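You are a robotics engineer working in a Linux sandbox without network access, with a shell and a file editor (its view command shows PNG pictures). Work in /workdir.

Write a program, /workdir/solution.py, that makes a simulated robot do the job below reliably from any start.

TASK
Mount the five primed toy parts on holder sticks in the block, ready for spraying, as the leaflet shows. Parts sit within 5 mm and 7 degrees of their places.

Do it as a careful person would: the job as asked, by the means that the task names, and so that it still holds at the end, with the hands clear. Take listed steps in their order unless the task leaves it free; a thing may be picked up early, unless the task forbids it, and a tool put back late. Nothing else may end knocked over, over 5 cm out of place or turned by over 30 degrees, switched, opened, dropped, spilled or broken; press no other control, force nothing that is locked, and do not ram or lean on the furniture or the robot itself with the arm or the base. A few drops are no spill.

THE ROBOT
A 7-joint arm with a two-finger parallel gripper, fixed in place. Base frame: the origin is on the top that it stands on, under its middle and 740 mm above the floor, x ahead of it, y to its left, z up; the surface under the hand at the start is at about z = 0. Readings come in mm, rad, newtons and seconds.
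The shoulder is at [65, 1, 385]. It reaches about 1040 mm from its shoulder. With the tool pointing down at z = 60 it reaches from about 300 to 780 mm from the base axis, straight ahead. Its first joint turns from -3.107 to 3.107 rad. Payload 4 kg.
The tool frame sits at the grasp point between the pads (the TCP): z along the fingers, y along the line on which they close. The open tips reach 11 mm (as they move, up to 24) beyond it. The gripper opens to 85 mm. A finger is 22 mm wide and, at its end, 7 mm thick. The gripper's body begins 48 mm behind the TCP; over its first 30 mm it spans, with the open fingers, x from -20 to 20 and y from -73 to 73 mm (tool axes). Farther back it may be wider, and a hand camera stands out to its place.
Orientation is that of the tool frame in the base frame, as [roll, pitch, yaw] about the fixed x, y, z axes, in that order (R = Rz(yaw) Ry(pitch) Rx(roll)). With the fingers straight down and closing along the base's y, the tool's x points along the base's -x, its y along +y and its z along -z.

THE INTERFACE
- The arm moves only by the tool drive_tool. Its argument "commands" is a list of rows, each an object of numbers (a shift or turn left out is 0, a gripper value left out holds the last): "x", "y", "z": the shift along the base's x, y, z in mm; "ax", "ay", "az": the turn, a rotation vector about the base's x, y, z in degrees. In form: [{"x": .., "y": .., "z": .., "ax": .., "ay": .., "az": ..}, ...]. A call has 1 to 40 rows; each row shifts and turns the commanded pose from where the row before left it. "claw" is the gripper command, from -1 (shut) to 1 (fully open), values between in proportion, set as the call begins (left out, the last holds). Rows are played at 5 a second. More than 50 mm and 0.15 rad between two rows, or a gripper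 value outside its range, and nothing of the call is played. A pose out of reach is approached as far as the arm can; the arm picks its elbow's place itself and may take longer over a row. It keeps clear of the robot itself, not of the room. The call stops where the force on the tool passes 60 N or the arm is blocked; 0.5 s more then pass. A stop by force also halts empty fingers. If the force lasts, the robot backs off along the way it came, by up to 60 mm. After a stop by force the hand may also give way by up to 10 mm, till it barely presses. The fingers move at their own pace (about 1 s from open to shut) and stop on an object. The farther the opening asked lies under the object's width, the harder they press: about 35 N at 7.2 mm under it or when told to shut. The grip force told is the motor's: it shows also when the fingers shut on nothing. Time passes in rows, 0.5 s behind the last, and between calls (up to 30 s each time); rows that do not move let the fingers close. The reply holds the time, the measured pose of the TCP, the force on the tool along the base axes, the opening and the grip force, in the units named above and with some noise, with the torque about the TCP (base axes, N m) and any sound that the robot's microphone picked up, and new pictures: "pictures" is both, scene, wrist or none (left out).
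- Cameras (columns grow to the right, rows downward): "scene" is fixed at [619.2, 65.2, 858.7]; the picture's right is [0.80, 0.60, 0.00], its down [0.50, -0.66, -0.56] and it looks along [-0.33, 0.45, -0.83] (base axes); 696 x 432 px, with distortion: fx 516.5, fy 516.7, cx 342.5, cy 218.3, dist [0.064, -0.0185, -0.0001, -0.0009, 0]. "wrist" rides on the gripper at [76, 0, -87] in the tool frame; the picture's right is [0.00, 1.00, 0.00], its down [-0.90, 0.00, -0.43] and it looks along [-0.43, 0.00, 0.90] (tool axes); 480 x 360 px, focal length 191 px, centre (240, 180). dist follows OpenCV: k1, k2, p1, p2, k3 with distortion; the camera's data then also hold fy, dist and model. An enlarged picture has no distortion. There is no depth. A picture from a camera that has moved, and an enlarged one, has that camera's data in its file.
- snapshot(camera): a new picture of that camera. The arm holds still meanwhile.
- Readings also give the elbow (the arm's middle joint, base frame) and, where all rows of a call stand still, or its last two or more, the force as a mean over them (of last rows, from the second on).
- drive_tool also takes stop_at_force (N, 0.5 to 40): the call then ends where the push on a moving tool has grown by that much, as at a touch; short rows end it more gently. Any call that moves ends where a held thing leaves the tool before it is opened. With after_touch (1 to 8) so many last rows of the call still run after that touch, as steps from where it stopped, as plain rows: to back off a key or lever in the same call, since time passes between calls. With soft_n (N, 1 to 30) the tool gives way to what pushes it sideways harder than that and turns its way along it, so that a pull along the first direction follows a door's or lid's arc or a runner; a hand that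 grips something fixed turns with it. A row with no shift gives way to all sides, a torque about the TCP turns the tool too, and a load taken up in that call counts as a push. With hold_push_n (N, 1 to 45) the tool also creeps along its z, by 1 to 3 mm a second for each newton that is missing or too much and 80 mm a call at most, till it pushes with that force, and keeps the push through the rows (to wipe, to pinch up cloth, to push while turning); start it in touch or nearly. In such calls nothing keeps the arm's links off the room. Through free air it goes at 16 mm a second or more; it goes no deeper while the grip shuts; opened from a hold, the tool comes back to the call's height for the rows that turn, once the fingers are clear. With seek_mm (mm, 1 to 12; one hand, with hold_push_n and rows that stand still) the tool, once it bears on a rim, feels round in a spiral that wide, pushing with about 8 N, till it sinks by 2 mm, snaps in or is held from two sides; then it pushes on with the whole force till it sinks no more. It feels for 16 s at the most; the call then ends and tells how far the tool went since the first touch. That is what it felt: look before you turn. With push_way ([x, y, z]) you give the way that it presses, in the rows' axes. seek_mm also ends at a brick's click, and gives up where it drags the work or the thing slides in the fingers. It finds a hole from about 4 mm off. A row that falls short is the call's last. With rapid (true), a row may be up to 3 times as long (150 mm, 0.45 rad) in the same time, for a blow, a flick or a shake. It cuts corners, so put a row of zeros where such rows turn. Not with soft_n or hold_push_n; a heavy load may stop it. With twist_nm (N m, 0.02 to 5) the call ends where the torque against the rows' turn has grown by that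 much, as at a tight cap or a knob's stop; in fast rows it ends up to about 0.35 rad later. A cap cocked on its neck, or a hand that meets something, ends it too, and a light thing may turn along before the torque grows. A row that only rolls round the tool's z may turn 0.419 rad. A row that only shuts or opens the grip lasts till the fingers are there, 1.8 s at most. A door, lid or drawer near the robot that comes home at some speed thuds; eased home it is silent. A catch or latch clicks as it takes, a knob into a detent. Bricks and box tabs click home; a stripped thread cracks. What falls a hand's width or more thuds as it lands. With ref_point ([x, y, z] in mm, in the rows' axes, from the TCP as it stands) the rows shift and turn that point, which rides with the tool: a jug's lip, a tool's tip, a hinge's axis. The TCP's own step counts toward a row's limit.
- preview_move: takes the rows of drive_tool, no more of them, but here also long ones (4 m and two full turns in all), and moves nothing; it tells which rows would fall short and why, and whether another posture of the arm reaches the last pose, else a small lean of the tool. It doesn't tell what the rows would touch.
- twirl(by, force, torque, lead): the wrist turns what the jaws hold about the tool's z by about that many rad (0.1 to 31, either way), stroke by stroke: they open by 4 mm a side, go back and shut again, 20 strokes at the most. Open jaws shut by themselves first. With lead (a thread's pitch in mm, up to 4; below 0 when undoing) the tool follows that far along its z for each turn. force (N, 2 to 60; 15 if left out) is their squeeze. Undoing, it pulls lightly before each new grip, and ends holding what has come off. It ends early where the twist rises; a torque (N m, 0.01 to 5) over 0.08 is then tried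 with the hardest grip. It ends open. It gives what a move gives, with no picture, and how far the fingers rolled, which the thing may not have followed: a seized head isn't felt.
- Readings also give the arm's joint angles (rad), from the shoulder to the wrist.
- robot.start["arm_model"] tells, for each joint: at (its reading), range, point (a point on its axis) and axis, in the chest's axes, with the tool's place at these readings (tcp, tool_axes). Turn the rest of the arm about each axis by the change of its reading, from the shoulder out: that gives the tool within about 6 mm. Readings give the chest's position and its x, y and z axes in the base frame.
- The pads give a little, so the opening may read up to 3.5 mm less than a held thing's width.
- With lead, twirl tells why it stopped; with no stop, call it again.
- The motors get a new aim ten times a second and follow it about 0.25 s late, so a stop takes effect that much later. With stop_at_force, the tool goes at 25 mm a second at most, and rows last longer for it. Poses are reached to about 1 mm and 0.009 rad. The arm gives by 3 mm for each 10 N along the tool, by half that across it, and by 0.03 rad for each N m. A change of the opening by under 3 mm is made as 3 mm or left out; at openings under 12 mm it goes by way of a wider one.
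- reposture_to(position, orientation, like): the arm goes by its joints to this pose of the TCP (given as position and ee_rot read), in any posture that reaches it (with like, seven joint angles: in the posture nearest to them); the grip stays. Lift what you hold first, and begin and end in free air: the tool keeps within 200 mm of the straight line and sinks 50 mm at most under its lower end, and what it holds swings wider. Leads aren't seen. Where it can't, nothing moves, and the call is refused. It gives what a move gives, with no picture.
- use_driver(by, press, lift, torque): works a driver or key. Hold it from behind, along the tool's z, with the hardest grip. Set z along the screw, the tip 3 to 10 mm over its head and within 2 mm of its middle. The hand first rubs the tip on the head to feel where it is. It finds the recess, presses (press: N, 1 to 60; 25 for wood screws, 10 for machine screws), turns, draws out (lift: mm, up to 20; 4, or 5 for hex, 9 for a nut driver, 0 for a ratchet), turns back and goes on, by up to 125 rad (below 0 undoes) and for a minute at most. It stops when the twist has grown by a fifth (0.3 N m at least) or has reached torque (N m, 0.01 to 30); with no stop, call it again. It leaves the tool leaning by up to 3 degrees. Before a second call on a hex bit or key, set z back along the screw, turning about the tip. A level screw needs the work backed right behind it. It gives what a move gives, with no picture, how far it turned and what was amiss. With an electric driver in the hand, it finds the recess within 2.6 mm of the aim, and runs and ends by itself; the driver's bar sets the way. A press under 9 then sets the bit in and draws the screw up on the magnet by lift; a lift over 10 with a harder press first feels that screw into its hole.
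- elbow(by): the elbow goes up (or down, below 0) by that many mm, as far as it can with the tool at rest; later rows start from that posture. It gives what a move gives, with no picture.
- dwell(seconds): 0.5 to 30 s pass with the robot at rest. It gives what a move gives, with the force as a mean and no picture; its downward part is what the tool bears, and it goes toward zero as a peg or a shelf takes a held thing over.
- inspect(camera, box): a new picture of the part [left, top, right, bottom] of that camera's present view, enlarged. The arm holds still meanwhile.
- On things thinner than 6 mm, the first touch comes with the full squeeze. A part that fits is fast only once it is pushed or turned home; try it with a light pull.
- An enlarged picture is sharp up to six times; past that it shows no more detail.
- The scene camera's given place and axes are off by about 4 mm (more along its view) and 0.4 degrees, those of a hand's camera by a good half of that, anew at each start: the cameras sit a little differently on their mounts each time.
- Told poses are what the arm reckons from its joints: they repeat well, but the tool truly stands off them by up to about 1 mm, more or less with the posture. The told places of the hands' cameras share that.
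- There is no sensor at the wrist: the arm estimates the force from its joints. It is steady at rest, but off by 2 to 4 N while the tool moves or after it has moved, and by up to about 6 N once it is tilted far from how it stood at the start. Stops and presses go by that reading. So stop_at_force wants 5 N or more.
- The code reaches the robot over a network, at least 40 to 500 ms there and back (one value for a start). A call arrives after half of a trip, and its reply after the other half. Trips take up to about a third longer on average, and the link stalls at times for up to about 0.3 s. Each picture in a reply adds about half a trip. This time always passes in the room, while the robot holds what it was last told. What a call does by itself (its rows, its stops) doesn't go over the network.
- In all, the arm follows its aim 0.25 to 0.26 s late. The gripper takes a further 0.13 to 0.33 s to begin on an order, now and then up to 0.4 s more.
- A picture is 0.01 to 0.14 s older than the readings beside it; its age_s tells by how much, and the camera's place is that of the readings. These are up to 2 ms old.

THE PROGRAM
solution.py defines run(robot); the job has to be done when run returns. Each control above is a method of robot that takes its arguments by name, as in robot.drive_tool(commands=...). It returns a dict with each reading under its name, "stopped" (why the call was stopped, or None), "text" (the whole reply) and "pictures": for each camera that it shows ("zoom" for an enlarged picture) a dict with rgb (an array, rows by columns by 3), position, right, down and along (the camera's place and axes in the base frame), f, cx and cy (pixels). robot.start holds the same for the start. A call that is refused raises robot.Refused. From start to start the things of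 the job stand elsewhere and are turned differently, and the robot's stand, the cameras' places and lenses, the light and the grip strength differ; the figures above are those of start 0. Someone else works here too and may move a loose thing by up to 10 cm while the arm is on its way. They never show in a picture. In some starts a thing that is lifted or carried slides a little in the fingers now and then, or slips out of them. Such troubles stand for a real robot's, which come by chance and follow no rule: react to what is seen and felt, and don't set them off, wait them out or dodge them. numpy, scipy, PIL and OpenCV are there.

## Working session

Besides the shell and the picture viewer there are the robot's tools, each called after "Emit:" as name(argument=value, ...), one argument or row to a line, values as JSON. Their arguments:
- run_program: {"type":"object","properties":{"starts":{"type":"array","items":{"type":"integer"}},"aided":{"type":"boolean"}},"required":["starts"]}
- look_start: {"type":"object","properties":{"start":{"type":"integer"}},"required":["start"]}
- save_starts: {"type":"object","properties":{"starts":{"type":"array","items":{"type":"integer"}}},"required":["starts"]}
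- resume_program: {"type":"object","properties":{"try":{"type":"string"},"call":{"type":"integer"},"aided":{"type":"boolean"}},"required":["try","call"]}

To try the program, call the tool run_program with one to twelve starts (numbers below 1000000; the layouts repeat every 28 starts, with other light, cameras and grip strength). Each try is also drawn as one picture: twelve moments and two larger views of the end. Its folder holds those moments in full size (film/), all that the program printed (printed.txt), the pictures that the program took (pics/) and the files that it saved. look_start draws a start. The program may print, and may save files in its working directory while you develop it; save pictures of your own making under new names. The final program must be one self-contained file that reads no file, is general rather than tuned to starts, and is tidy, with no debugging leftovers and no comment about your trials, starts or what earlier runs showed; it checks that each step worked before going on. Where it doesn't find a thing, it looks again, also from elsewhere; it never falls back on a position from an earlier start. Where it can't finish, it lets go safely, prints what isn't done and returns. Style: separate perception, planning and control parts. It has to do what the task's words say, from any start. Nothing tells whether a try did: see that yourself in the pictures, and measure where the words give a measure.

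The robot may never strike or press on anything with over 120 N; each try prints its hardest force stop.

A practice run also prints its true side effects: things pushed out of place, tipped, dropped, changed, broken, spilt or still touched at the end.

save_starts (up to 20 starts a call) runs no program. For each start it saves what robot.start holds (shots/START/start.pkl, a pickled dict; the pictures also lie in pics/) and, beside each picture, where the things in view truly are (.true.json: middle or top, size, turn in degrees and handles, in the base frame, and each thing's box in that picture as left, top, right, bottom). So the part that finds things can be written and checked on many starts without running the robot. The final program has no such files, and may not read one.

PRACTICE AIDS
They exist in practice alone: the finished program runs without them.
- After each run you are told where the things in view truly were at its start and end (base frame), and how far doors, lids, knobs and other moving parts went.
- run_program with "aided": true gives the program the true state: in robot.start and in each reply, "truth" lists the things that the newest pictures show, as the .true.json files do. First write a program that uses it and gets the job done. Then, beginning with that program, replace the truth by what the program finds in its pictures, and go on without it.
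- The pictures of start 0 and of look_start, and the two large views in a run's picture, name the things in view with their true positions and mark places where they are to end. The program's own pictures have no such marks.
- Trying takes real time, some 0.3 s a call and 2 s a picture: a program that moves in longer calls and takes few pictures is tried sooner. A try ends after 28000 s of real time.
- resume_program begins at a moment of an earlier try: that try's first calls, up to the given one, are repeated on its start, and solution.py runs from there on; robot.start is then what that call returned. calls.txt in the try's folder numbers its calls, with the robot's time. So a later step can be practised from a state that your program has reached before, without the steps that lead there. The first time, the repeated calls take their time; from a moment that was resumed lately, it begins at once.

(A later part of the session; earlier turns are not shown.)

```bash
cd /workdir; cat src/3_planning.py
```

```text
# ======================================================================================================================
# Planning
# ======================================================================================================================

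class Kinematics:
    """The arm's joints: exact from angles to poses, and close to exact from poses to angles."""
    UPPER_ARM, FOREARM, HAND = 420.8, 314.3, 309.5
    SWIVELS = np.radians([0, -20, 20, -40, 40, -60, 60])

    def __init__(self, start):
        model, chest = start["arm_model"], np.array(start["chest position"])
        self.at, self.axes = np.array(model["at"]), unit(np.array(model["axis"]))
        self.points = np.array(model["point"]) + chest
        self.tool = pose_of(np.array(model["tcp"]) + chest, np.array(model["tool_axes"]).T)
        self.low, self.high = np.array(model["range"]).T
        self.shoulder = np.append(self.points[0, :2], self.points[1, 2])

    def forward(self, angles):
        """The tool's pose, and a point and the axis of each joint."""
        so_far, points, axes = np.eye(4), [], []
        for i, (point, axis) in enumerate(zip(self.points, self.axes)):
            rotation = turn(np.multiply.outer(angles[..., i] - self.at[i], axis))
            so_far = so_far @ pose_of(point - rotation @ point, rotation)
            points.append(carried(so_far, [point])[..., 0, :])
            axes.append(so_far[..., :3, :3] @ axis)
        return so_far @ self.tool, np.stack(points, -2), np.stack(axes, -2)

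    def links(self, angles):
        """The tool's pose, the elbow and the wrist."""
        tool, points, _ = self.forward(angles)
        return tool, points[..., 3, :], place_of(tool) - self.HAND * axis_of(tool)

    def leeway(self, angles):
        return np.minimum(angles - self.low, self.high - angles)

    def postures(self, poses):
        """For each pose, the angles (n, k, 7) of k postures, what each costs, their elbows and the wrist."""
        wrist = place_of(poses) - self.HAND * axis_of(poses)
        way = unit(wrist - self.shoulder)[:, None]
        span = np.linalg.norm(wrist - self.shoulder, axis=-1)[:, None]
        a, b = self.UPPER_ARM, self.FOREARM
        bend = np.arccos(np.clip((span ** 2 - a * a - b * b) / (2 * a * b), -1, 1))
        lean = np.arccos(np.clip((span ** 2 + a * a - b * b) / (2 * a * span), -1, 1))[..., None]
        above = unit(UP - way * way[..., 2:])
        out = above * np.cos(self.SWIVELS)[:, None] + np.cross(way, above) * np.sin(self.SWIVELS)[:, None]
        upper = way * np.cos(lean) + out * np.sin(lean)
        elbow = self.shoulder + a * upper
        side = np.where(dot(upper[..., :2], way[..., :2]) < 0, -1, 1)
        q1, q2 = np.arctan2(side * upper[..., 1], side * upper[..., 0]), side * np.arccos(upper[..., 2])
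        frame = yawed(q1) @ pitched(q2)
        fore = np.einsum("nkji,nkj->nki", frame, wrist[:, None] - elbow)
        q3, q4 = -np.arctan2(fore[..., 1], fore[..., 0]), bend + 0 * q1
        rest = np.swapaxes(frame @ yawed(-q3) @ pitched(q4), -1, -2) @ poses[:, None, :3, :3] @ yawed(np.pi)
        angles = np.concatenate([np.stack([
            q1, q2, q3, q4, -np.arctan2(s * rest[..., 1, 2], s * rest[..., 0, 2]),
            s * np.arccos(np.clip(rest[..., 2, 2], -1, 1)), -np.arctan2(s * rest[..., 2, 1], -s * rest[..., 2, 0]),
        ], -1) for s in (1, -1)], 1)
        room = self.leeway(angles) * [1, 1, 1, 2, 1, 1, 1]
        room[..., 3] = np.minimum(room[..., 3], (angles[..., 3] - 0.2) * 0.7)
        cost = (np.tile(self.SWIVELS, 2) ** 2 + 8 * (np.maximum(0.45 - room, 0) ** 2).sum(-1)
                + 6 * np.maximum(0.3 - abs(angles[..., 5]), 0) ** 2)
        return angles, np.where(room.min(-1) > 0.08, cost, np.inf), np.tile(elbow, (1, 2, 1)), wrist

    def solve(self, angles, target, whole_pose=True):
        """Angles near the given ones that bring the tool to the target, or only its TCP there, by the big joints."""
        angles = angles.copy()
        rows, joints = (6, list(range(7))) if whole_pose else (3, [0, 1, 2, 3])
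        for _ in range(8):
            tool, points, axes = self.forward(angles)
            shift, rotation = pose_error(tool, target)
            jacobian = np.vstack([np.cross(axes, place_of(tool) - points).T / 300, axes.T])[:rows, joints]
            damping = (1e-3 if whole_pose else 3e-2) * np.eye(rows)
            step = jacobian.T @ np.linalg.solve(jacobian @ jacobian.T + damping, np.r_[shift / 300, rotation][:rows])
            angles[joints] += step / max(1, abs(step).max() / 0.3)
            angles = np.clip(angles, self.low + 0.03, self.high - 0.03)
        return angles


@lru_cache(maxsize=None)
def hand_model(opening, closing_to):
    """The hand's boxes with a margin on all but the fingers, and points on the fingers and on the rest."""
    fingers, rest = hand_boxes(opening, closing_to)
    rest = [b.grown(3) for b in rest + [HAND_CAMERA_BOX]]
    return (fingers + rest, np.vstack([b.rim_points(12) for b in fingers]), np.vstack([b.rim_points(30) for b in rest]))


def nearest(boxes, points):
    return np.min([b.distance(points) for b in boxes], 0)


class Space:
    """The things in the arm's way, and how far a pose keeps from them."""

    def __init__(self, world, without=(), ground=TABLE):
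        self.floors = [ground, world.board.solid] + ([world.block.solid] if world.block else [])
        self.tall = STAND + [world.leaflet.solid.grown(4) if world.leaflet else UNDER_LEAFLET_HEIGHT]
        self.mid_board = MID_BOARD.moved(world.board.pose)
        self.balls = balls_of(thing for thing in world.things if thing not in without)
        if world.rack is not None:
            rack = world.board.pose @ world.rack
            saddles = carried(rack, SADDLES)
            self.balls = np.vstack([self.balls, np.c_[saddles, np.full(len(saddles), SADDLE_RADIUS)]])
            self.tall.append(WALL.moved(rack))

    def hand_room(self, poses, opening, closing_to=None):
        """The room under the finger tips, and the least room anywhere else round the hand."""
        boxes, finger_points, other_points = hand_model(round(opening), closing_to and round(closing_to))
        fingers, others = carried(poses, finger_points), carried(poses, other_points)
        room = np.minimum(nearest(self.tall + [ARM_BASE], fingers).min(-1),
                          nearest(self.floors + self.tall + [ARM_BASE], others).min(-1))
        if len(self.balls):
            centres = carried(inverse(poses), self.balls[:, :3])
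            room = np.minimum(room, (nearest(boxes, centres) - self.balls[:, 3]).min(-1))
        return nearest(self.floors, fingers).min(-1), room

    def arm_room(self, shoulder, elbow, wrist):
        along = np.linspace(0, 1, 8)[:, None]
        elbow, wrist = elbow[..., None, :], wrist[..., None, :]
        points = np.concatenate([shoulder + (elbow - shoulder) * along[2:], elbow + (wrist - elbow) * along], -2)
        return nearest(self.floors + self.tall, points).min(-1) - 62

    def ball_room(self, points):
        """How far points are from the turned things and the saddles."""
        distances = np.linalg.norm(points[..., None, :] - self.balls[:, :3], axis=-1)
        return (distances - self.balls[:, 3]).min(-1, initial=1e3)

    def thing_room(self, kind, poses):
        """The room round a thing of that kind: from the floors, and from all else."""
        centres, radii = carried(poses, np.outer(kind.balls[:, 0], UP)), kind.balls[:, 1]
        room = np.minimum(nearest(self.tall + [ARM_BASE], centres), self.ball_room(centres))
        return (nearest(self.floors, centres) - radii).min(-1), (room - radii).min(-1)


@dataclass
class Stance:
    """A tool pose, with the pose from which it is approached and the arm's angles there."""
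    cost: float
    pose: np.ndarray
    hover: np.ndarray
    angles: np.ndarray


@dataclass
class Grasp:
    stance: Stance
    thing: Thing
    opening: float

    @property
    def held(self):
        """The thing in the tool's frame."""
        return Thing(self.thing.kind, inverse(self.stance.pose) @ self.thing.pose)


@dataclass
class Push:
    stance: Stance
    shift: np.ndarray


def open_width(kind, tight=False):
    """The opening with which a thing is approached and left."""
    return kind.width + (7 if tight else 18 if kind in STICKS else 13)


class Planner:
    HOVER = 55.0
    SPINS = all_round(10)

    def __init__(self, kinematics, scene_lens):
        self.kinematics, self.scene_lens = kinematics, scene_lens
        self.shunned = []  # tool poses that led to trouble
        self.pushed = []  # places from which pushes have begun

    def stances(self, space, poses, hovers, opening, near, extra=0.0, closing_to=None, keep=1, in_view=0.0):
        """The best few of the tool poses that the arm can take up, coming from their hovers. It costs `in_view` if
        the forearm hides the fingers from the scene camera."""
        _, cost, elbow, wrist = self.kinematics.postures(poses)
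        angles, hover_cost, hover_elbow, hover_wrist = self.kinematics.postures(hovers)
        cost = cost + hover_cost + 0.12 * abs(angles - near).sum(-1) + np.reshape(extra, (-1, 1))
        if in_view:
            forearm = elbow[..., None, :] + (wrist[:, None] - elbow)[..., None, :] * np.linspace(0, 1, 6)[:, None]
            sight = unit(self.scene_lens.eye - place_of(poses))[:, None, None]
            aside = np.linalg.norm(np.cross(forearm - place_of(poses)[:, None, None], sight), axis=-1).min(-1)
            cost += in_view * (aside < 75)
        for pose in self.shunned:
            cost += 2 * np.exp(-(((poses - pose)[:, :3] / [0.4, 0.4, 0.4, 40]) ** 2).sum((1, 2)))[:, None]
        order = np.argsort(cost.min(1))[:np.isfinite(cost.min(1)).sum()]
        found = []
        for batch in np.split(order, range(48, len(order), 48)):
            if not len(batch) or (len(found) >= keep and found[keep - 1].cost <= cost[batch[0]].min()):
                break
            tips, room = space.hand_room(poses[batch], opening, closing_to)
            arm = np.minimum(space.arm_room(self.kinematics.shoulder, elbow[batch], wrist[batch, None]),
                             space.arm_room(self.kinematics.shoulder, hover_elbow[batch], hover_wrist[batch, None]))
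            total = cost[batch] + np.where(arm > 5, np.maximum(1 - arm / 40, 0), np.inf)
            total += np.where((tips > 1) & (room > 1), 3 * np.maximum(1 - room / 12, 0) ** 2, np.inf)[:, None]
            for i, options in zip(batch, total):
                if (np.isfinite(options.min()) and min(space.hand_room(hovers[i], opening)) > 6
                        and (not closing_to or space.hand_room(poses[i], closing_to)[1] > -1)):
                    found.append(Stance(options.min(), poses[i], hovers[i], angles[i, options.argmin()]))
            found.sort(key=lambda s: s.cost)
        return found[:keep]

    def viewpoint(self, space, target, distance, headings, slant, near):
        """A stance from which the hand camera looks down at a target, about as far off, turned and slanted as asked."""
        heading, off, slants, reach = np.array(list(product(
            headings, np.radians([0, -15, 15, -35, 35, -70, 70]), range(-45, 46, 15), distance * np.array([1, 1.3])))).T
        rotation = yawed(heading + off) @ turn(np.outer(np.pi + np.radians(slants), [1, 0, 0]))
        poses = pose_of(target - reach[:, None] * rotation[..., 2], rotation) @ inverse(SIGHT_PAST_FINGERS)
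        extra = abs(abs(slants) - slant) / 30 + 2 * abs(off) + 2 * (reach / distance - 1)
        return first(self.stances(space, poses, poses, 85, near, extra))

    def showing(self, world, held, near):
        """A stance over the board that shows the scene camera a held part's socket, or a held stick from its side."""
        spots = carried(world.board.pose, grid((240, 100), 50, (200, 280)))
        spots = spots[self.scene_lens.frames(self.scene_lens.project(spots), margin=70)]
        spots = spots[np.argsort(abs(np.linalg.norm(spots[:, :2], axis=1) - 550))[:12], None]
        rotations = all_round(30)[:, None, None] @ pitched(np.radians([180, 150, 120, 95, 70]))[:, None] @ all_round(45)
        rotations = rotations.reshape(-1, 3, 3)
        sight = unit(self.scene_lens.eye - spots)
        side_on, foot_on = abs(dot(sight, rotations[:, :, 1])), -dot(sight, rotations @ axis_of(held.pose))
        facing = side_on if held.kind in STICKS else foot_on
        poses = pose_of(spots, rotations).reshape(-1, 4, 4)
        return first(self.stances(Space(world), poses, poses, held.kind.width, near, 12 * (1 - facing), in_view=6))

    def grasps(self, world, thing, near, tight):
        """Ways to take hold of a thing where it is, best first. Tight ones open less, and grip a rod anywhere."""
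        kind, axis = thing.kind, axis_of(thing.pose)
        is_stick, opening = kind in STICKS, open_width(kind, tight)
        square = np.arctan2(axis[1], axis[0]) + np.pi / 2
        heading, slope, tilt = np.array(list(product(
            square + np.radians(np.arange(0, 360, 15)), np.radians([0, -8, 8, -16, 16, -24, 24] if is_stick else [0]),
            np.radians(np.arange(-70, 71, 5 if is_stick else 10))))).T
        closing = np.c_[np.cos(heading) * np.cos(slope), np.sin(heading) * np.cos(slope), np.sin(slope)]
        skew = abs(90 - degrees_between(closing, axis))
        if is_stick:
            closing = unit(closing - np.outer(closing @ axis, axis))
        down = unit(closing * closing[:, 2:] - UP)
        z = down * np.cos(tilt)[:, None] + np.cross(closing, down) * np.sin(tilt)[:, None]
        rotation = np.stack([np.cross(closing, z), closing, z], -1)
        tip_unseen = rotation[..., 0] @ axis > 0
        extra = 3 * abs(slope) + (1.0 * tip_unseen if is_stick else skew / 15 + 0.5 * tilt ** 2)
        extra += is_stick * np.maximum(degrees_between(z, -axis) - 75, 0) / 10
        usable = skew < (7.6 if is_stick else 62)
        rotation, extra = rotation[usable], extra[usable]
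        poses, costs = [], []
        for height in self.grip_heights(kind, tight):
            at = pose_of(place_of(thing.pose) + axis * height, rotation)
            depth = self.grip_depth(world, kind, at, opening)
            poses.append(shifted(at, -axis_of(at) * depth[:, None]))
            costs.append(extra + self.shallow_cost(kind, depth, rotation, axis) + abs(height - kind.waist) / 60)
        poses, costs = np.concatenate(poses), np.concatenate(costs)
        if is_stick:
            room = cork_room(kind, inverse(poses) @ thing.pose)
            costs += np.where(room > 1, np.maximum(4 - room, 0) / 3, np.inf)
        poses, costs = poses[np.isfinite(costs)], costs[np.isfinite(costs)]
        hovers = np.concatenate([shifted(poses, UP * self.HOVER), shifted(poses, -axis_of(poses) * self.HOVER)])
        found = self.stances(Space(world, [thing]), np.concatenate([poses, poses]), hovers, opening, near,
                             np.r_[costs, costs + 1], kind.width, keep=150)
< truncated lines 261-304 >
...nd.radius_at(height)))
        for (height, way, swing, lead), length in product(lines, (12, 25, 40)):
            shares = (1 + swing * (kind.balls[:, 0] - middle)) / (1 + swing * (height - middle))
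            path = balls[:, :3] + np.linspace(0.25, 1, 4)[:, None, None] * np.outer(shares, way * length)
            rooms = np.minimum(space.ball_room(path), space.floors[2].distance(path)) - balls[:, 3]
            astray = np.maximum(space.mid_board.distance(path[-1]) - 65, 0).max()
            start = on_axis(thing, [height])[0] - way * lead
            tried = sum(np.linalg.norm(start - place) < 10 for place in self.pushed)
            cost = (20 - np.minimum(rooms[-1], 20).mean()) / 2 + max(-rooms.min(), 0) / 2 + astray / 4 + 4 * tried
            yield cost, start, way * (length + 6)

    def choose_push(self, world, thing, near):
        """A push with the shut fingers that frees a thing which can't be gripped where it lies."""
        space, tilts = Space(world, [thing]), np.radians(grid(50, 25))
        starts, poses, shifts, costs = [], [], [], []
        for cost, start, shift in self.push_lines(space, thing):
            square = yawed(np.arctan2(shift[1], shift[0])) @ all_round(90) @ pitched(np.pi)
            at = pose_of(start, (turn(tilts)[:, None] @ square).reshape(-1, 3, 3))
            pose = shifted(at, -axis_of(at) * self.grip_depth(world, thing.kind, at, 0)[:, None])
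            rooms = [space.hand_room(shifted(pose, shift * share), 0) for share in (0.5, 1)]
            tips = carried(pose, [UP * finger_reach(0)])[:, 0]
            usable = (np.min(rooms, (0, 1)) > 1) & (tips[:, 2] < start[2] + 6)
            poses += list(pose[usable])
            costs += list(cost + 3 * np.repeat(dot(tilts, tilts), 4)[usable])
            starts, shifts = starts + [start] * usable.sum(), shifts + [shift] * usable.sum()
        if poses:
            poses = np.array(poses)
            for stance in self.stances(Space(world), poses, shifted(poses, UP * self.HOVER), 0, near, costs):
                chosen = np.where((poses == stance.pose).all((1, 2)), costs, np.inf).argmin()
                self.pushed.append(starts[chosen])
                return Push(stance, shifts[chosen])

    def placing(self, space, held, poses, near, extra):
        """The best stance that puts the held thing in one of the poses, in the scene camera's sight if it can."""
        tools = poses @ inverse(held.pose)
        eyes = carried(inverse(tools), [self.scene_lens.eye])[:, 0]
        hidden = np.min([b.entry(eyes, unit(place_of(held.pose) - eyes)) for b in hand_model(40, None)[0]], 0) < np.inf
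        in_view = 1.5 if held.kind in STICKS else 0.6
        extra = extra + in_view * hidden + 0.35 * np.radians(degrees_between(axis_of(tools), -UP)) ** 4
        return first(self.stances(space, tools, shifted(tools, UP * self.HOVER), open_width(held.kind), near, extra,
                                  held.kind.width, in_view=in_view))

    def mounting(self, space, world, held, hole, near):
        """The best stance that mounts the held thing; a stick may be let go a little above the hole's bottom."""
        gaps = np.array([0, 3, 6, 9] if held.kind in STICKS else [0])
        poses = pose_of(world.seat(held.kind, hole) + np.outer(gaps, UP)[:, None], self.SPINS).reshape(-1, 4, 4)
        return self.placing(space, held, poses, near, np.repeat(gaps, len(self.SPINS)) / 8)

    def free_spots(self, space, world):
        """A few places on the board, and their costs, that have room round them and are easy to reach."""
        spots = carried(world.board.pose, grid((290, 100), 20)) + UP * 20
        room = np.minimum(nearest(space.floors[2:] + space.tall + [ARM_BASE], spots), space.ball_room(spots))
        costs = (np.maximum(90 - room, 0) / 25) ** 2 + ((np.linalg.norm(spots[:, :2], axis=1) - 540) / 150) ** 2
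        chosen = []
        for i in np.argsort(costs):
            if len(chosen) < 4 and room[i] > 35 and all(np.linalg.norm(spots[i] - spots[j]) > 70 for j in chosen):
                chosen.append(i)
        return zip(spots[chosen], costs[chosen])

    def setting_down(self, space, world, held, rotations, near, gaps=(0.5, 3.5, 6.5)):
        """The best stance that puts the held thing on the board in one of the rotations, its top towards the robot."""
        kind, axes, poses, costs = held.kind, rotations[:, :, 2], [], []
        for spot, cost in self.free_spots(space, world):
            feet = (spot - axes * kind.length / 2) * [1, 1, 0] + np.outer(BOARD_TOP + kind.depth_under(axes), UP)
            poses += [pose_of(feet + UP * gap, rotations) for gap in gaps]
            blocked = np.where(space.thing_room(kind, pose_of(feet + UP * 6, rotations))[1] > 8, 0, np.inf)
            blocked[world.block.solid.distance(feet) < 15] = np.inf
            costs += [cost + blocked + gap ** 2 / 14 + 1.5 * (1 + axes[:, :2] @ unit(spot[:2])) for gap in gaps]
        return self.placing(space, held, np.concatenate(poses), near, np.concatenate(costs)) if poses else None

    def standing(self, _):
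        return self.SPINS

    @staticmethod
    def lying(held):
        """Rotations in which a held thing lies, with the fingers about level on both sides of it."""
        rolls = np.radians([0, -25, 25, 180, 155, 205]) - np.arctan2(held.pose[1, 0], held.pose[1, 1])
        return (all_round(20)[:, None] @ pitched(held.kind.lying_tilt) @ yawed(rolls)).reshape(-1, 3, 3)

    def hanging(self, held):
        """Rotations that a held thing has with the fingers pointing down."""
        return self.SPINS @ pitched(np.pi) @ held.pose[:3, :3]

    def destinations(self, world, kind, without=(), may_mount=True):
        """Where a held thing may go, each with its extra cost and the planning of a stance for it."""
        space = Space(world, without)
        for rank, hole in enumerate(world.free_holes(kind) if may_mount else []):
            if not world.is_blocked(kind, hole, without):
                yield 3.0 * rank, hole, lambda held, near, hole=hole: self.mounting(space, world, held, hole, near)
        for extra, way in [(4.5, self.standing)] * (kind in PARTS) + [(12.0, self.lying), (24.0, self.hanging)]:
            yield extra, None, lambda held, near, way=way: self.setting_down(space, world, held, way(held), near)

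    def delivery(self, world, held, near, may_mount):
        """The hole (None for the board) and the stance that a held thing is best brought to. Where the fingers keep it
        from reaching the board, it is let go as low as they allow."""
        best = (np.inf, None, None)
        for extra, hole, plan in self.destinations(world, held.kind, may_mount=may_mount):
            stance = plan(held, near) if extra < best[0] else None
            if stance and extra + stance.cost < best[0]:
                best = (extra + stance.cost, hole, stance)
        rotations = np.concatenate([self.lying(held), self.hanging(held)])
        return best[1], best[2] or self.setting_down(Space(world), world, held, rotations, near, (10, 15, 25, 40))

    def choose_grasp(self, world, things, near, may_mount=True, tight=False):
        """The grasp on any of the things that costs least together with what follows it."""
        choices = [(thing, self.grasps(world, thing, near, tight)) for thing in things]
        trials = [(extra + grasps[0].stance.cost, extra, plan, grasps) for thing, grasps in choices if grasps
                  for extra, _, plan in self.destinations(world, thing.kind, [thing], may_mount)]
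        best = (np.inf, None)
        for _, extra, plan, grasps in sorted(trials, key=lambda trial: trial[0]):
            known = {}
            for grasp in grasps:
                if extra + grasp.stance.cost + 1 >= best[0]:
                    break
                key = tuple(np.round(np.r_[axis_of(grasp.held.pose) * 30, place_of(grasp.held.pose) / 2]))
                if key not in known:
                    known[key] = plan(grasp.held, grasp.stance.angles)
                if known[key]:
                    best = min(best, (extra + grasp.stance.cost + known[key].cost, grasp), key=lambda b: b[0])
        return best[1] if best[1] or tight else self.choose_grasp(world, things, near, may_mount, tight=True)

    def room_along(self, space, angles, opening, held):
        """The tool's places at a series of joint angles, and a row for each room round arm, hand and held thing."""
        tools, elbows, wrists = self.kinematics.links(angles)
        rooms = [*space.hand_room(tools, opening), space.arm_room(self.kinematics.shoulder, elbows, wrists)]
        if held:
            rooms += space.thing_room(held.kind, tools @ held.pose)
        return place_of(tools), np.array(rooms)

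    def raised(self, angles, height):
        """Angles near the given ones that keep the whole hand above a height."""
        for _ in range(2):
            tool, _, wrist = self.kinematics.links(angles)
            lowest = min(tool[2, 3], wrist[2] - 40, (tool @ HAND_CAMERA)[2, 3] - 10)
            if lowest < height - 5:
                angles = self.kinematics.solve(angles, shifted(tool, UP * (height - lowest)), whole_pose=False)
        return angles

    def waypoints(self, space, start, goal, loaded):
        """The two ends of a way, and angles that it may lead through: over the ends, and at heights between them."""
        stops, forward = [start, goal], self.kinematics.forward
        for angles, rise in product((start, goal), (35, 90, 180)):
            stops.append(self.kinematics.solve(angles, shifted(forward(angles)[0], UP * rise)))
        between = list(np.linspace(start, goal, int(abs(goal - start).max() / 0.6) + 3))
        if loaded:
            drawn_in = [pose_of(space.mid_board.nearest_point(place_of(forward(angles)[0]))) for angles in between]
            between += [self.kinematics.solve(*pair, whole_pose=False) for pair in zip(between, drawn_in)]
        for angles in between:
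            for height in (0, 140, 190, 240, 300, 360, 430, 520):
                angles = self.raised(angles, height)
                if abs(np.array(stops) - angles).max(1).min() > 0.04:
                    stops.append(angles)
        return np.array(stops)

    def route(self, world, start, goal, opening, held=None):
        """A free way from one set of joint angles to another, as the stops between straight joint moves. It also
        keeps above the height of loose things, as they may have been moved."""
        spaces = Space(world), Space(world, world.things, UNDER_PART_HEIGHT)
        stops = self.waypoints(spaces[0], start, goal, bool(held))
        routes = (self.shortest_route(spaces, stops, opening, held, margin) for margin in (22, 12, 5))
        return first(filter(None, routes))

    def shortest_route(self, spaces, stops, opening, held, margin):
        """Keeps a margin, and a load over the board if it can. Near an end, only a room that is short there may be."""
        def rooms_at(angles):
            at, rooms = zip(*(self.room_along(space, angles, opening, held) for space in spaces))
            return at[0], np.vstack(rooms)

        def are_free(at, room):
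            from_ends = np.linalg.norm(at[:, None] - places[:2], axis=-1)
            return (room > np.minimum((rooms[:, None, :2] - 1.5 + from_ends * margin / 180).min(-1), margin)).all(0)

        @lru_cache(maxsize=None)
        def is_clear(i, j):
            steps = np.linspace(stops[i], stops[j], int(turns[i, j] / 0.025) + 3)
            at, room = rooms_at(steps)
            chord = at[-1] - at[0]
            along = np.clip((at - at[0]) @ chord / (chord @ chord + 1e-6), 0, 1)
            return (are_free(at, room).all() and at[:, 2].min() > at[[0, -1], 2].min() - 35
                    and np.linalg.norm(at - at[0] - np.outer(along, chord), axis=1).max() < 150)

        places, rooms = rooms_at(stops)
        turns, free = abs(stops[:, None] - stops).max(-1), are_free(places, rooms)
        costs = 0.3 + turns + np.linalg.norm(places[:, None] - places, axis=-1) / 300
        if held:
            halfway = place_of(self.kinematics.forward((stops[:, None] + stops) / 2)[0])
            astray = np.maximum(spaces[0].mid_board.distance(halfway), 0)
            costs *= 1 + np.minimum(2 * astray + astray.diagonal() + astray.diagonal()[:, None], 400) / 200
        costs[(turns > 1.6) | ~np.outer(free, free)] = np.inf
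        while True:
            distances, towards_goal = dijkstra(costs, indices=1, return_predecessors=True)
            if np.isinf(distances[0]):
                return None
            path = [0]
            while path[-1] != 1:
                path.append(towards_goal[path[-1]])
            blocked = next((leg for leg in zip(path, path[1:]) if not is_clear(*sorted(leg))), None)
            if not blocked:
                return list(stops[path[1:]])
            costs[blocked] = costs[blocked[::-1]] = np.inf

    def lift_off(self, world, held, angles, lift):
        """The shift that lifts a load and, given room, takes it in from the edges, though not over the block."""
        space, tool = Space(world), self.kinematics.forward(angles)[0]
        middle = carried(tool, [held.middle])[0]
        shifts = lift + grid(120, 20) @ world.board.pose[:3, :3].T
        costs = np.maximum(space.mid_board.distance(middle + shifts), 0) + 0.3 * np.linalg.norm(shifts - lift, axis=1)
        to_beat = costs[len(costs) // 2]
        costs[world.block.solid.distance((middle + shifts) * [1, 1, 0] + UP * BLOCK_TOP) < 25] = np.inf
        for i in np.argsort(costs)[:min((costs < to_beat).sum(), 20)]:
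            goals = shifted(tool, np.outer(np.linspace(0, 1, 16), shifts[i]))
            path = np.array(list(accumulate(goals[1:], self.kinematics.solve, initial=angles)))
            places, rooms = self.room_along(space, path, held.kind.width, held)
            if (abs(places - place_of(goals)).max() < 1 and self.kinematics.leeway(path[-1]).min() > 0.15
                    and rooms.min() > np.clip(rooms[:, 0].min() - 1, 0, 6) and rooms[:, -1].min() > 10):
                return shifts[i]
        return lift

    def way_out(self, space, pose, angles, kind):
        """How far to open the hand round a thing, and where to draw it straight back to."""
        back, options = -axis_of(pose), []
        for wider, way, length in product((0, 10), (UP, unit(UP + back), back, unit(back * [1, 1, 0])), (30, 60, 90)):
            opening = open_width(kind) + wider
            path = shifted(pose, np.outer(np.linspace(0, length, length // 5 + 1), way))
            reached = self.kinematics.forward(self.kinematics.solve(angles, path[-1]))[0]
            rooms = np.minimum(*space.hand_room(path, opening))
            cost = (np.maximum(7 - rooms, 0) ** 2).sum() / 5 + max(20 - rooms[-1], 0) + length / 30 + wider / 20
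            options.append((cost + np.linalg.norm(pose_error(reached, path[-1])[0]), opening, path[-1]))
        return min(options, key=lambda option: option[0])[1:]
```

```bash
cd /workdir; ls runs | tail -15; sed -n 1,400p src/2_perception.py
```

```text
047_start229
048_start227
049_start227
050_start227
051_start224
051_start227
052_start230
052_start231
052_start232
052_start233
052_start234
052_start235
053_start235
054_start235
055_start235
# ======================================================================================================================
# Perception
# ======================================================================================================================

@dataclass(eq=False)
class Camera:
    name: str
    pose: np.ndarray = field(default_factory=lambda: np.eye(4))  # its true pose in the frame of the told one


class Lens:
    """A camera's projection at one moment, and the solids that may hide things from it."""

    def __init__(self, picture, camera, blinds=()):
        self.camera, self.blinds, self.range_map = camera, list(blinds), None
        self.told = pose_of(picture["position"], np.array([picture[k] for k in ("right", "down", "along")]).T)
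        self.focal = np.array([picture["f"], picture.get("fy", picture["f"])])
        self.centre = np.array([picture["cx"], picture["cy"]]) - 0.5
        self.bend = picture.get("dist", (0, 0))[:2]
        self.size = np.array(picture["rgb"].shape[1::-1])

    @property
    def pose(self):
        return self.told @ self.camera.pose

    @property
    def eye(self):
        return place_of(self.pose)

    def project(self, points):
        local = (points - self.eye) @ self.pose[:3, :3]
        flat = np.clip(local[..., :2] / np.maximum(local[..., 2:], 1), -2, 2)
        square = np.minimum(dot(flat, flat), 1)[..., None]
        return flat * (1 + square * (self.bend[0] + square * self.bend[1])) * self.focal + self.centre

    def pixel_size(self, points):
        return np.maximum((points - self.eye) @ axis_of(self.pose), 1) / self.focal[0]

    def frames(self, pixels, margin=2):
        x, y = np.moveaxis(pixels, -1, 0)
        return (x > margin) & (y > margin) & (x < self.size[0] - 1 - margin) & (y < self.size[1] - 1 - margin)

    def add_blinds(self, boxes):
        self.blinds, self.range_map = self.blinds + boxes, None

    def free_range(self, rays):
        return np.min([np.full(rays.shape[:-1], 1e4)] + [blind.entry(self.eye, rays) for blind in self.blinds], 0)

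    def sees(self, points, balls=()):
        """Whether points are in the picture, and hidden neither by the blinds nor by the balls."""
        pixels, distance = self.project(points), np.sqrt(dot(points - self.eye, points - self.eye))
        if distance.size > 2000:
            if self.range_map is None:
                flat = (np.moveaxis(np.mgrid[2:self.size[0]:4, 2:self.size[1]:4], 0, -1) - self.centre) / self.focal
                self.range_map = self.free_range(unit(np.insert(flat, 2, 1, -1) @ self.pose[:3, :3].T))
            cells = np.clip(pixels.astype(int) // 4, 0, np.subtract(self.range_map.shape, 1))
            return self.frames(pixels) & (self.range_map[cells[..., 0], cells[..., 1]] > distance - 5)
        rays = (points - self.eye) / distance[..., None]
        seen = self.frames(pixels) & (self.free_range(rays) > distance - 1)
        if len(balls):
            offsets = balls[:, :3] - self.eye
            along = rays @ offsets.T
            inside = balls[:, 3] ** 2 - dot(offsets, offsets) + along ** 2
            seen &= ~((inside > 0) & (along > 0) & (along - np.sqrt(abs(inside)) < distance[..., None])).any(-1)
        return seen


class View(Lens):
    """A picture, as brightness and two hues whose steps don't depend on the exposure."""
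    OPPONENTS = np.array([[0.2, 0.3, 0.1], [1.5, -1.5, 0], [0.5, 0.5, -1]], np.float32).T

    def __init__(self, picture, camera, blinds=()):
        super().__init__(picture, camera, blinds)
        self.colour = np.log(picture["rgb"].astype(np.float32) + 25) @ self.OPPONENTS
        self.smooth = cv2.GaussianBlur(self.colour, (0, 0), 0.8)
        self.edge_maps = {}

    @staticmethod
    def sample(image, pixels):
        flat = pixels.reshape(-1, 2).astype(np.float32)
        rows = np.resize(flat, (len(flat) // 1024 + 1, 1024, 2))
        values = cv2.remap(image, rows, None, cv2.INTER_LINEAR, borderMode=cv2.BORDER_REPLICATE)
        return values.reshape(-1, image.shape[2])[:len(flat)].reshape(pixels.shape[:-1] + image.shape[2:])

    def colour_at(self, points):
        return self.sample(self.smooth, self.project(points))

    def edge_map(self, blur):
        """The edges' directions as doubled angles, spread by about that many pixels; faint edges count less."""
        step = int(np.clip(np.round(2 * np.log2(blur)), 0, 8))
        if step not in self.edge_maps:
            blur = 2 ** (step / 2)
            smooth = cv2.GaussianBlur(self.colour, (0, 0), 0.7 + 0.2 * blur)
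            gx, gy = (cv2.Sobel(smooth, -1, *order, scale=1 / 8) for order in ((1, 0), (0, 1)))
            tensor = np.dstack([dot(gx, gx) - dot(gy, gy), 2 * dot(gx, gy), dot(gx, gx) + dot(gy, gy)])
            tensor = cv2.GaussianBlur(tensor, (0, 0), blur)
            self.edge_maps[step] = tensor[..., :2] / (tensor[..., 2:] + 4e-4 / blur)
        return self.edge_maps[step]

    def agreement(self, points, tangents, slack):
        """From -1 to 1: whether the picture has an edge of that direction within some mm of each point."""
        pixels = self.project(points)
        x, y = np.moveaxis(unit(np.cross(points - self.eye, tangents) @ self.pose[:3, :2]), -1, 0)
        edges = self.sample(self.edge_map(slack / np.median(self.pixel_size(points.reshape(-1, 3)[::17]))), pixels)
        return edges[..., 0] * (x * x - y * y) + edges[..., 1] * 2 * x * y

    def across(self, points, tangents):
        return unit(np.cross(points - self.eye, tangents))

    def edge_offsets(self, points, tangents, reach):
        """How far across its tangent the likeliest edge lies from each point, and how clear that edge is (0 to 1)."""
        pixel, normals = self.pixel_size(points)[:, None], self.across(points, tangents)
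        reach = np.maximum(reach, 2.0 * pixel)
        steps = np.linspace(-1, 1, 2 * int(min(np.median(reach / pixel), 30) * 1.5) + 5) * (reach + pixel)
        lines = points[:, None] + normals[:, None] * steps[..., None]
        colours = np.mean([self.colour_at(lines + (tangents * pixel * side)[:, None]) for side in (-1.2, 0, 1.2)], 0)
        pitch = steps[:, 1:2] - steps[:, :1]
        slope = np.linalg.norm(np.gradient(colours, axis=1), axis=-1) * pixel / pitch
        before, here, after = slope[:, :-2], slope[:, 1:-1], slope[:, 2:]
        peaks = np.where((here >= before) & (here > after), here, 0)
        best = np.arange(len(points)), (np.sqrt(peaks) * np.exp(-(steps[:, 1:-1] / reach) ** 2)).argmax(1)
        between = 0.5 * (after - before)[best] / np.maximum((2 * here - before - after)[best], 1e-9)
        clarity = peaks[best] ** 2 / (peaks[best] ** 2 + 6e-4)
        return steps[:, 1:-1][best] + np.clip(between, -1, 1) * pitch[:, 0], clarity


@lru_cache(maxsize=None)
def lathe_surface(kind):
    """A net of points and normals over a turned thing. Sharp corners get a fan of normals."""
    corners = np.vstack([[0, 0], kind.profile, [0, kind.length]])
    sides = np.diff(corners, axis=0)
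    slopes = np.arctan2(-sides[:, 0], sides[:, 1])
    bends = np.r_[0, np.diff(slopes), 0]
    rounded = np.where(abs(bends) < np.radians(25), bends / 2, 0)
    rows = []
    for i, side in enumerate(sides):
        begin, end = slopes[i] - rounded[i], slopes[i] + rounded[i + 1]
        rows += [[*corners[i] + side * t, begin + (end - begin) * t]
                 for t in np.linspace(0, 1, int(np.linalg.norm(side) / 3) + 2)]
    radius, height, slope = np.array(rows).T[:, :, None, None]
    spokes = circle(1, 0, 24)[0]
    return radius * spokes + height * UP, np.cos(slope) * spokes + np.sin(slope) * UP


def lathe_outline(kind, eye):
    """Points and tangents of a turned thing's silhouette and marks, seen from a place in its frame."""
    points, normals = lathe_surface(kind)
    net = np.concatenate([points, normals, dot(normals, eye - points)[..., None]], -1)
    found = []
    for a, b in ((net[:-1], net[1:]), (net, np.roll(net, 1, 1))):
        turning = a[..., 6] * b[..., 6] < 0
        a, b = a[turning], b[turning]
        found.append(a + (b - a) * a[:, 6:] / (a[:, 6:] - b[:, 6:]))
    found = np.vstack(found)
    edges = [(found[:, :3], unit(np.cross(found[:, 3:6], found[:, :3] - eye)))]
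    edges += [circle(r, h * UP, 12) for r, h, way in kind.marks if way * unit(eye - h * UP)[2] > 0.25]
    points, tangents = map(np.vstack, zip(*edges))
    towards = points[:, None] + unit(eye - points)[:, None] * np.geomspace(1, kind.length, 24)[:, None]
    hidden = np.hypot(towards[..., 0], towards[..., 1]) < kind.radius_at(towards[..., 2]) - 0.4
    points, tangents = points[~hidden.any(1)], tangents[~hidden.any(1)]
    spaced = np.unique(np.round(unit(points - eye) * np.linalg.norm(eye) / 1.5), axis=0, return_index=True)[1]
    return points[spaced], tangents[spaced]


def slab_outline(kind, eye):
    """Points and tangents of a slab's edges and holes, seen from a place in its frame."""
    solid = kind.solid
    ends, eye = np.array([solid.low, solid.high]), carried(inverse(solid.frame), [eye])[0]
    facing = np.array([eye < ends[0], eye > ends[1]])
    edges = [circle(HOLE_RADIUS, hole, 10) for hole in kind.holes]
    for (along, a, b), i, j in product(((0, 1, 2), (1, 0, 2), (2, 0, 1)), (0, 1), (0, 1)):
        if (b == 2 and j == 1) if kind.top_only else (facing[i, a] or facing[j, b]):
            count = int((ends[1, along] - ends[0, along]) ** 0.7 / 3) + 1
            points = np.zeros((count, 3))
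            points[:, along] = np.linspace(*ends[:, along], 2 * count + 1)[1::2]
            points[:, a], points[:, b] = ends[i, a], ends[j, b]
            edges.append((points, np.tile(np.eye(3)[along], (count, 1))))
    points, tangents = map(np.vstack, zip(*edges))
    return carried(solid.frame, points), tangents @ solid.frame[:3, :3].T


def outline(kind, pose, lens):
    """Points and tangents of the edges that a thing in that pose shows to a camera."""
    trace = lathe_outline if isinstance(kind, Lathe) else slab_outline
    points, tangents = trace(kind, carried(inverse(pose), [lens.eye])[0])
    return carried(pose, points), tangents @ pose[:3, :3].T


def seen_outline(thing, lens, others=()):
    """The part of a thing's outline that isn't hidden, also by other things, and its share of the whole."""
    points, tangents = outline(thing.kind, thing.pose, lens)
    seen = lens.sees(points, balls_of(t for t in others if t is not thing))
    return points[seen], tangents[seen], seen.mean()


def match_of(thing, views, others=(), slack=0.6):
    """How well the pictures bear out a thing's outline (up to 1), and how many whole views of it they add up to."""
    total = shown = 0.0
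    for view in views:
        points, tangents, share = seen_outline(thing, view, others)
        if share:
            offset, _ = view.edge_offsets(points, tangents, 2 * slack)
            nearness = np.exp(-(offset / np.hypot(slack, 0.7 * view.pixel_size(points))) ** 2)
            total, shown = total + share * (view.agreement(points, tangents, slack) * nearness).mean(), shown + share
    return total / max(shown, 0.2), shown


def sweep(kind, poses, shifts, views, slack, keep=1):
    """The best matches among all the poses, each shifted in all the ways."""
    total, shown = np.zeros((2, len(poses), len(shifts)))
    for view, (i, pose) in product(views, enumerate(poses)):
        framed = np.flatnonzero(view.frames(view.project(Thing(kind, pose).middle + shifts), margin=-150))
        if len(framed):
            points, tangents = outline(kind, pose, view)
            points = points + shifts[framed, None]
            seen = view.sees(points)
            total[i, framed] += (view.agreement(points, tangents, slack) * seen).mean(1)
            shown[i, framed] += seen.mean(1)
    scores = total / (shown + 0.5)
    best = np.unravel_index(np.argsort(-scores, axis=None)[:keep], scores.shape)
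    return [Thing(kind, shifted(poses[i], shifts[j]), scores[i, j]) for i, j in zip(*best)]


def grid(reach, pitch, heights=(0,)):
    """Level shifts within a square."""
    x, y = (np.arange(-(r // pitch), r // pitch + 1) * pitch for r in np.broadcast_to(reach, 2))
    return np.array(list(product(x, y, heights)), float)


@dataclass
class Play:
    """How far a fit may plausibly shift (mm) and turn (degrees) a thing or a camera, along and about given axes."""
    shift: tuple
    rotation: tuple
    axes: np.ndarray = field(default_factory=lambda: np.eye(3))

    @property
    def basis(self):
        return np.kron(np.eye(2), self.axes) * np.r_[self.shift, np.radians(self.rotation)]


ON_THE_LEVEL = Play((15, 15, 0), (0, 0, 10))
LEANING = Play((15, 15, 1), (2, 2, 10))
FIXED = Play((0, 0, 0), (0, 0, 0))
LEAFLET_PLAY = Play((15, 15, 3), (1, 1, 10))
SCENE_CAMERA_PLAY = Play((4, 4, 10), (0.4, 0.4, 0.4))
HAND_CAMERA_PLAY = Play((2.5, 2.5, 3.5), (0.3, 0.3, 0.3))


def fit(plays, views, reaches, others=()):
    """Moves things and cameras, each within its play, till the things' outlines lie on the pictures' edges."""
    bodies = list(plays)
    things = [b for b in bodies if isinstance(b, Thing)]
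    spent = np.zeros(6 * len(bodies))
    for reach in reaches:
        slopes, offsets, weights = [], [], []
        for view, thing in product(views, things):
            points, tangents, share = seen_outline(thing, view, others)
            if not share:
                continue
            normals = view.across(points, tangents)
            offset, clarity = view.edge_offsets(points, tangents, reach)
            slope = np.zeros((len(points), len(bodies), 6))
            twist = np.c_[normals, np.cross(points - thing.middle, normals)]
            slope[:, bodies.index(thing)] = twist @ plays[thing].basis
            if view.camera in plays:
                twist = np.c_[normals, np.cross(points - view.eye, normals)] @ np.kron(np.eye(2), view.pose[:3, :3])
                slope[:, bodies.index(view.camera)] = -twist @ plays[view.camera].basis
            noise = np.hypot(0.25 + 0.25 * reach, 0.5 * view.pixel_size(points))
            slopes.append(slope.reshape(len(points), -1) / noise[:, None])
            offsets.append(offset / noise)
            weights.append(clarity * min(1, 30 / len(points)))
        if not slopes:
            break
        slopes, offsets, weights = map(np.concatenate, (slopes, offsets, weights))
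        step = np.zeros_like(spent)
        for width in (4, 2, 1.2, 0.8):
            weighted = slopes.T * (weights / (1 + ((offsets - slopes @ step) / width) ** 2) ** 2)
            step = np.linalg.solve(weighted @ slopes + np.eye(len(step)), weighted @ offsets - spent)
        spent += step
        for body, move in zip(bodies, step.reshape(-1, 6)):
            shift, rotation = np.split(plays[body].basis @ move, 2)
            if isinstance(body, Camera):
                body.pose = body.pose @ pose_of(shift, turn(rotation))
            else:
                body.pose = pose_of(body.middle + shift, turn(rotation)) @ shifted(body.pose, -body.middle)
    for thing in things:
        thing.match, thing.shown = match_of(thing, views, others)


def best_fit(guesses, views, reaches, play=ON_THE_LEVEL, others=()):
    for guess in guesses:
        fit({guess: play}, views, reaches, others)
    return max(guesses, key=lambda thing: thing.match)


def all_round(pitch, span=360):
    return yawed(np.radians(np.arange(0, span, pitch)))


def spaced(things, gap):
    """The best matches that keep a gap between them."""
    kept = []
    for thing in sorted(things, key=lambda t: -t.match):
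        if all(np.linalg.norm(thing.middle - other.middle) > gap for other in kept):
            kept.append(thing)
    return kept


def free_play(thing, shift, degrees):
    """The play of a turned thing that may shift and tilt in any way."""
    return Play((shift,) * 3, (degrees, degrees, 0), thing.pose[:3, :3])


def mark_match(kind, poses, views):
    """How clearly the circles on a turned thing's end faces show, summed over the views, for each of the poses."""
    total = np.zeros(len(poses))
    for view, (radius, height, way) in product(views, kind.marks):
        points, tangents = circle(radius, height * UP, 16)
        points, tangents = carried(poses, points), tangents @ np.swapaxes(poses[:, :3, :3], 1, 2)
        facing = np.interp(way * dot(unit(view.eye - points.mean(1)), axis_of(poses)), (0.3, 0.9), (0, 1))
        total += facing * (view.agreement(points, tangents, 0.5) * view.sees(points)).mean(1)
    return total


def evidence_for(thing, views, others=()):
    """What speaks for a turned thing's pose. Its marks are faint, so they count apart from its silhouette."""
    match, shown = match_of(Thing(thing.kind.unmarked, thing.pose), views, others)
    return shown * (match - 0.2) + 0.4 * mark_match(thing.kind, thing.pose[None], views)[0]


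def seen_alone(thing, view, others=()):
    """A thing where one view sees it. That may be a place of its own, as the cameras differ a bit."""
    seen = Thing(thing.kind, thing.pose)
    fit({seen: Play((2, 2, 2), (0, 0, 0))}, [view], (2, 1, 0.7), others)
    return seen


def evidence_for_tilt(part, views, others):
    return sum(evidence_for(seen_alone(part, view, others), [view], others) for view in views)


def turned_about(pose, pivot, vectors):
    return pose_of(pivot, turn(vectors)) @ shifted(pose, -pivot)


def best_of_each_tilt(guesses):
    return sorted({axis_of(g.pose).tobytes(): g for g in reversed(guesses)}.values(), key=lambda g: -g.match)


def retilted(part, views, others=()):
    """A part with its tilt searched anew. It is nearly a ball, so a fit alone may come to rest at a wrong tilt."""
    kind, centre, nudges = part.kind, part.middle + axis_of(part.pose), np.vstack([np.zeros(3), np.eye(3), -np.eye(3)])
    coarse, fine = (turned_about(part.pose, centre, np.radians(grid(30, pitch)) @ part.pose[:3, :3].T)
                    for pitch in (5, 1))
    poses = [guess.pose for guess in best_of_each_tilt(sweep(kind.unmarked, coarse, nudges, views, 0.8, keep=60))[:3]]
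    poses += [fine[mark_match(kind, fine, [view]).argmax()] for view in views]
    guesses = [Thing(kind, pose) for pose in poses]
    for guess in guesses:
        fit({guess: free_play(guess, 2, 5)}, views, (2, 1.5, 1, 0.7), others)
    return max([part] + guesses, key=lambda guess: evidence_for_tilt(guess, views, others) + 0.1 * (guess is part))


def find_board(views):
    """The board is sought where it is in front of the arm and within its reach."""
    places = grid(900, 25)
    places = places[(places[:, 0] > 100) & (abs(np.linalg.norm(places, axis=1) - 560) < 280)]
    guesses = sweep(BOARD, pose_of(UP * BOARD_TOP, all_round(4, 180)), places, views, 12, keep=10)
    best_fit(guesses, views, (25, 15, 8, 4, 2), Play((15, 15, 3), (0.3, 0.3, 10)))
    return max(guesses, key=lambda guess: guess.evidence)


def refound_board(board, views):
    """The board found again within some cm, and not mistaken for the table's edge beside it."""
    poses = board.pose @ pose_of(rotation=yawed(np.radians(np.arange(-4, 5))))
    return best_fit(sweep(BOARD, poses, grid(72, 4), views, 3, keep=4), views, (5, 3, 2))


def tints(spots, views, board):
    """How the colour at each spot differs from the board's, in each view; not a number where it is hidden."""
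    wood, steps = carried(board.pose, grid((320, 130), 20)), []
    for view in views:
        seen = view.sees(wood)
        step = view.colour_at(spots) - np.median(view.colour_at(wood[seen] if seen.any() else wood), 0)
        steps.append(np.where(view.sees(spots)[..., None] & (seen.sum() > 20), step, np.nan))
    return np.array(steps)


def find_block(views, board, former=None):
    """The block is redder than the board. It is taken to have turned by less than a right angle since it was seen."""
    places = carried(board.pose, grid((380, 200), 8, [BLOCK_TOP - BOARD_TOP]))
    redness = tints(places[:, None] + grid(24, 12), views, board)[..., 1]
    red_share = (redness > 0.09).sum((0, 2)) / (np.isfinite(redness).sum((0, 2)) + 5)
    turns = all_round(6)
    if former:
        turns = turns[turns[:, :, 0] @ former.pose[:3, 0] > 0]
    reddest = places[np.argsort(-red_share)[:400]]
    guesses = spaced(sweep(BLOCK, pose_of(rotation=turns), reddest, views, 4, keep=30), 15)[:3]
    if not former:
        guesses += [Thing(BLOCK, guess.pose @ HALF_TURN) for guess in guesses]
```

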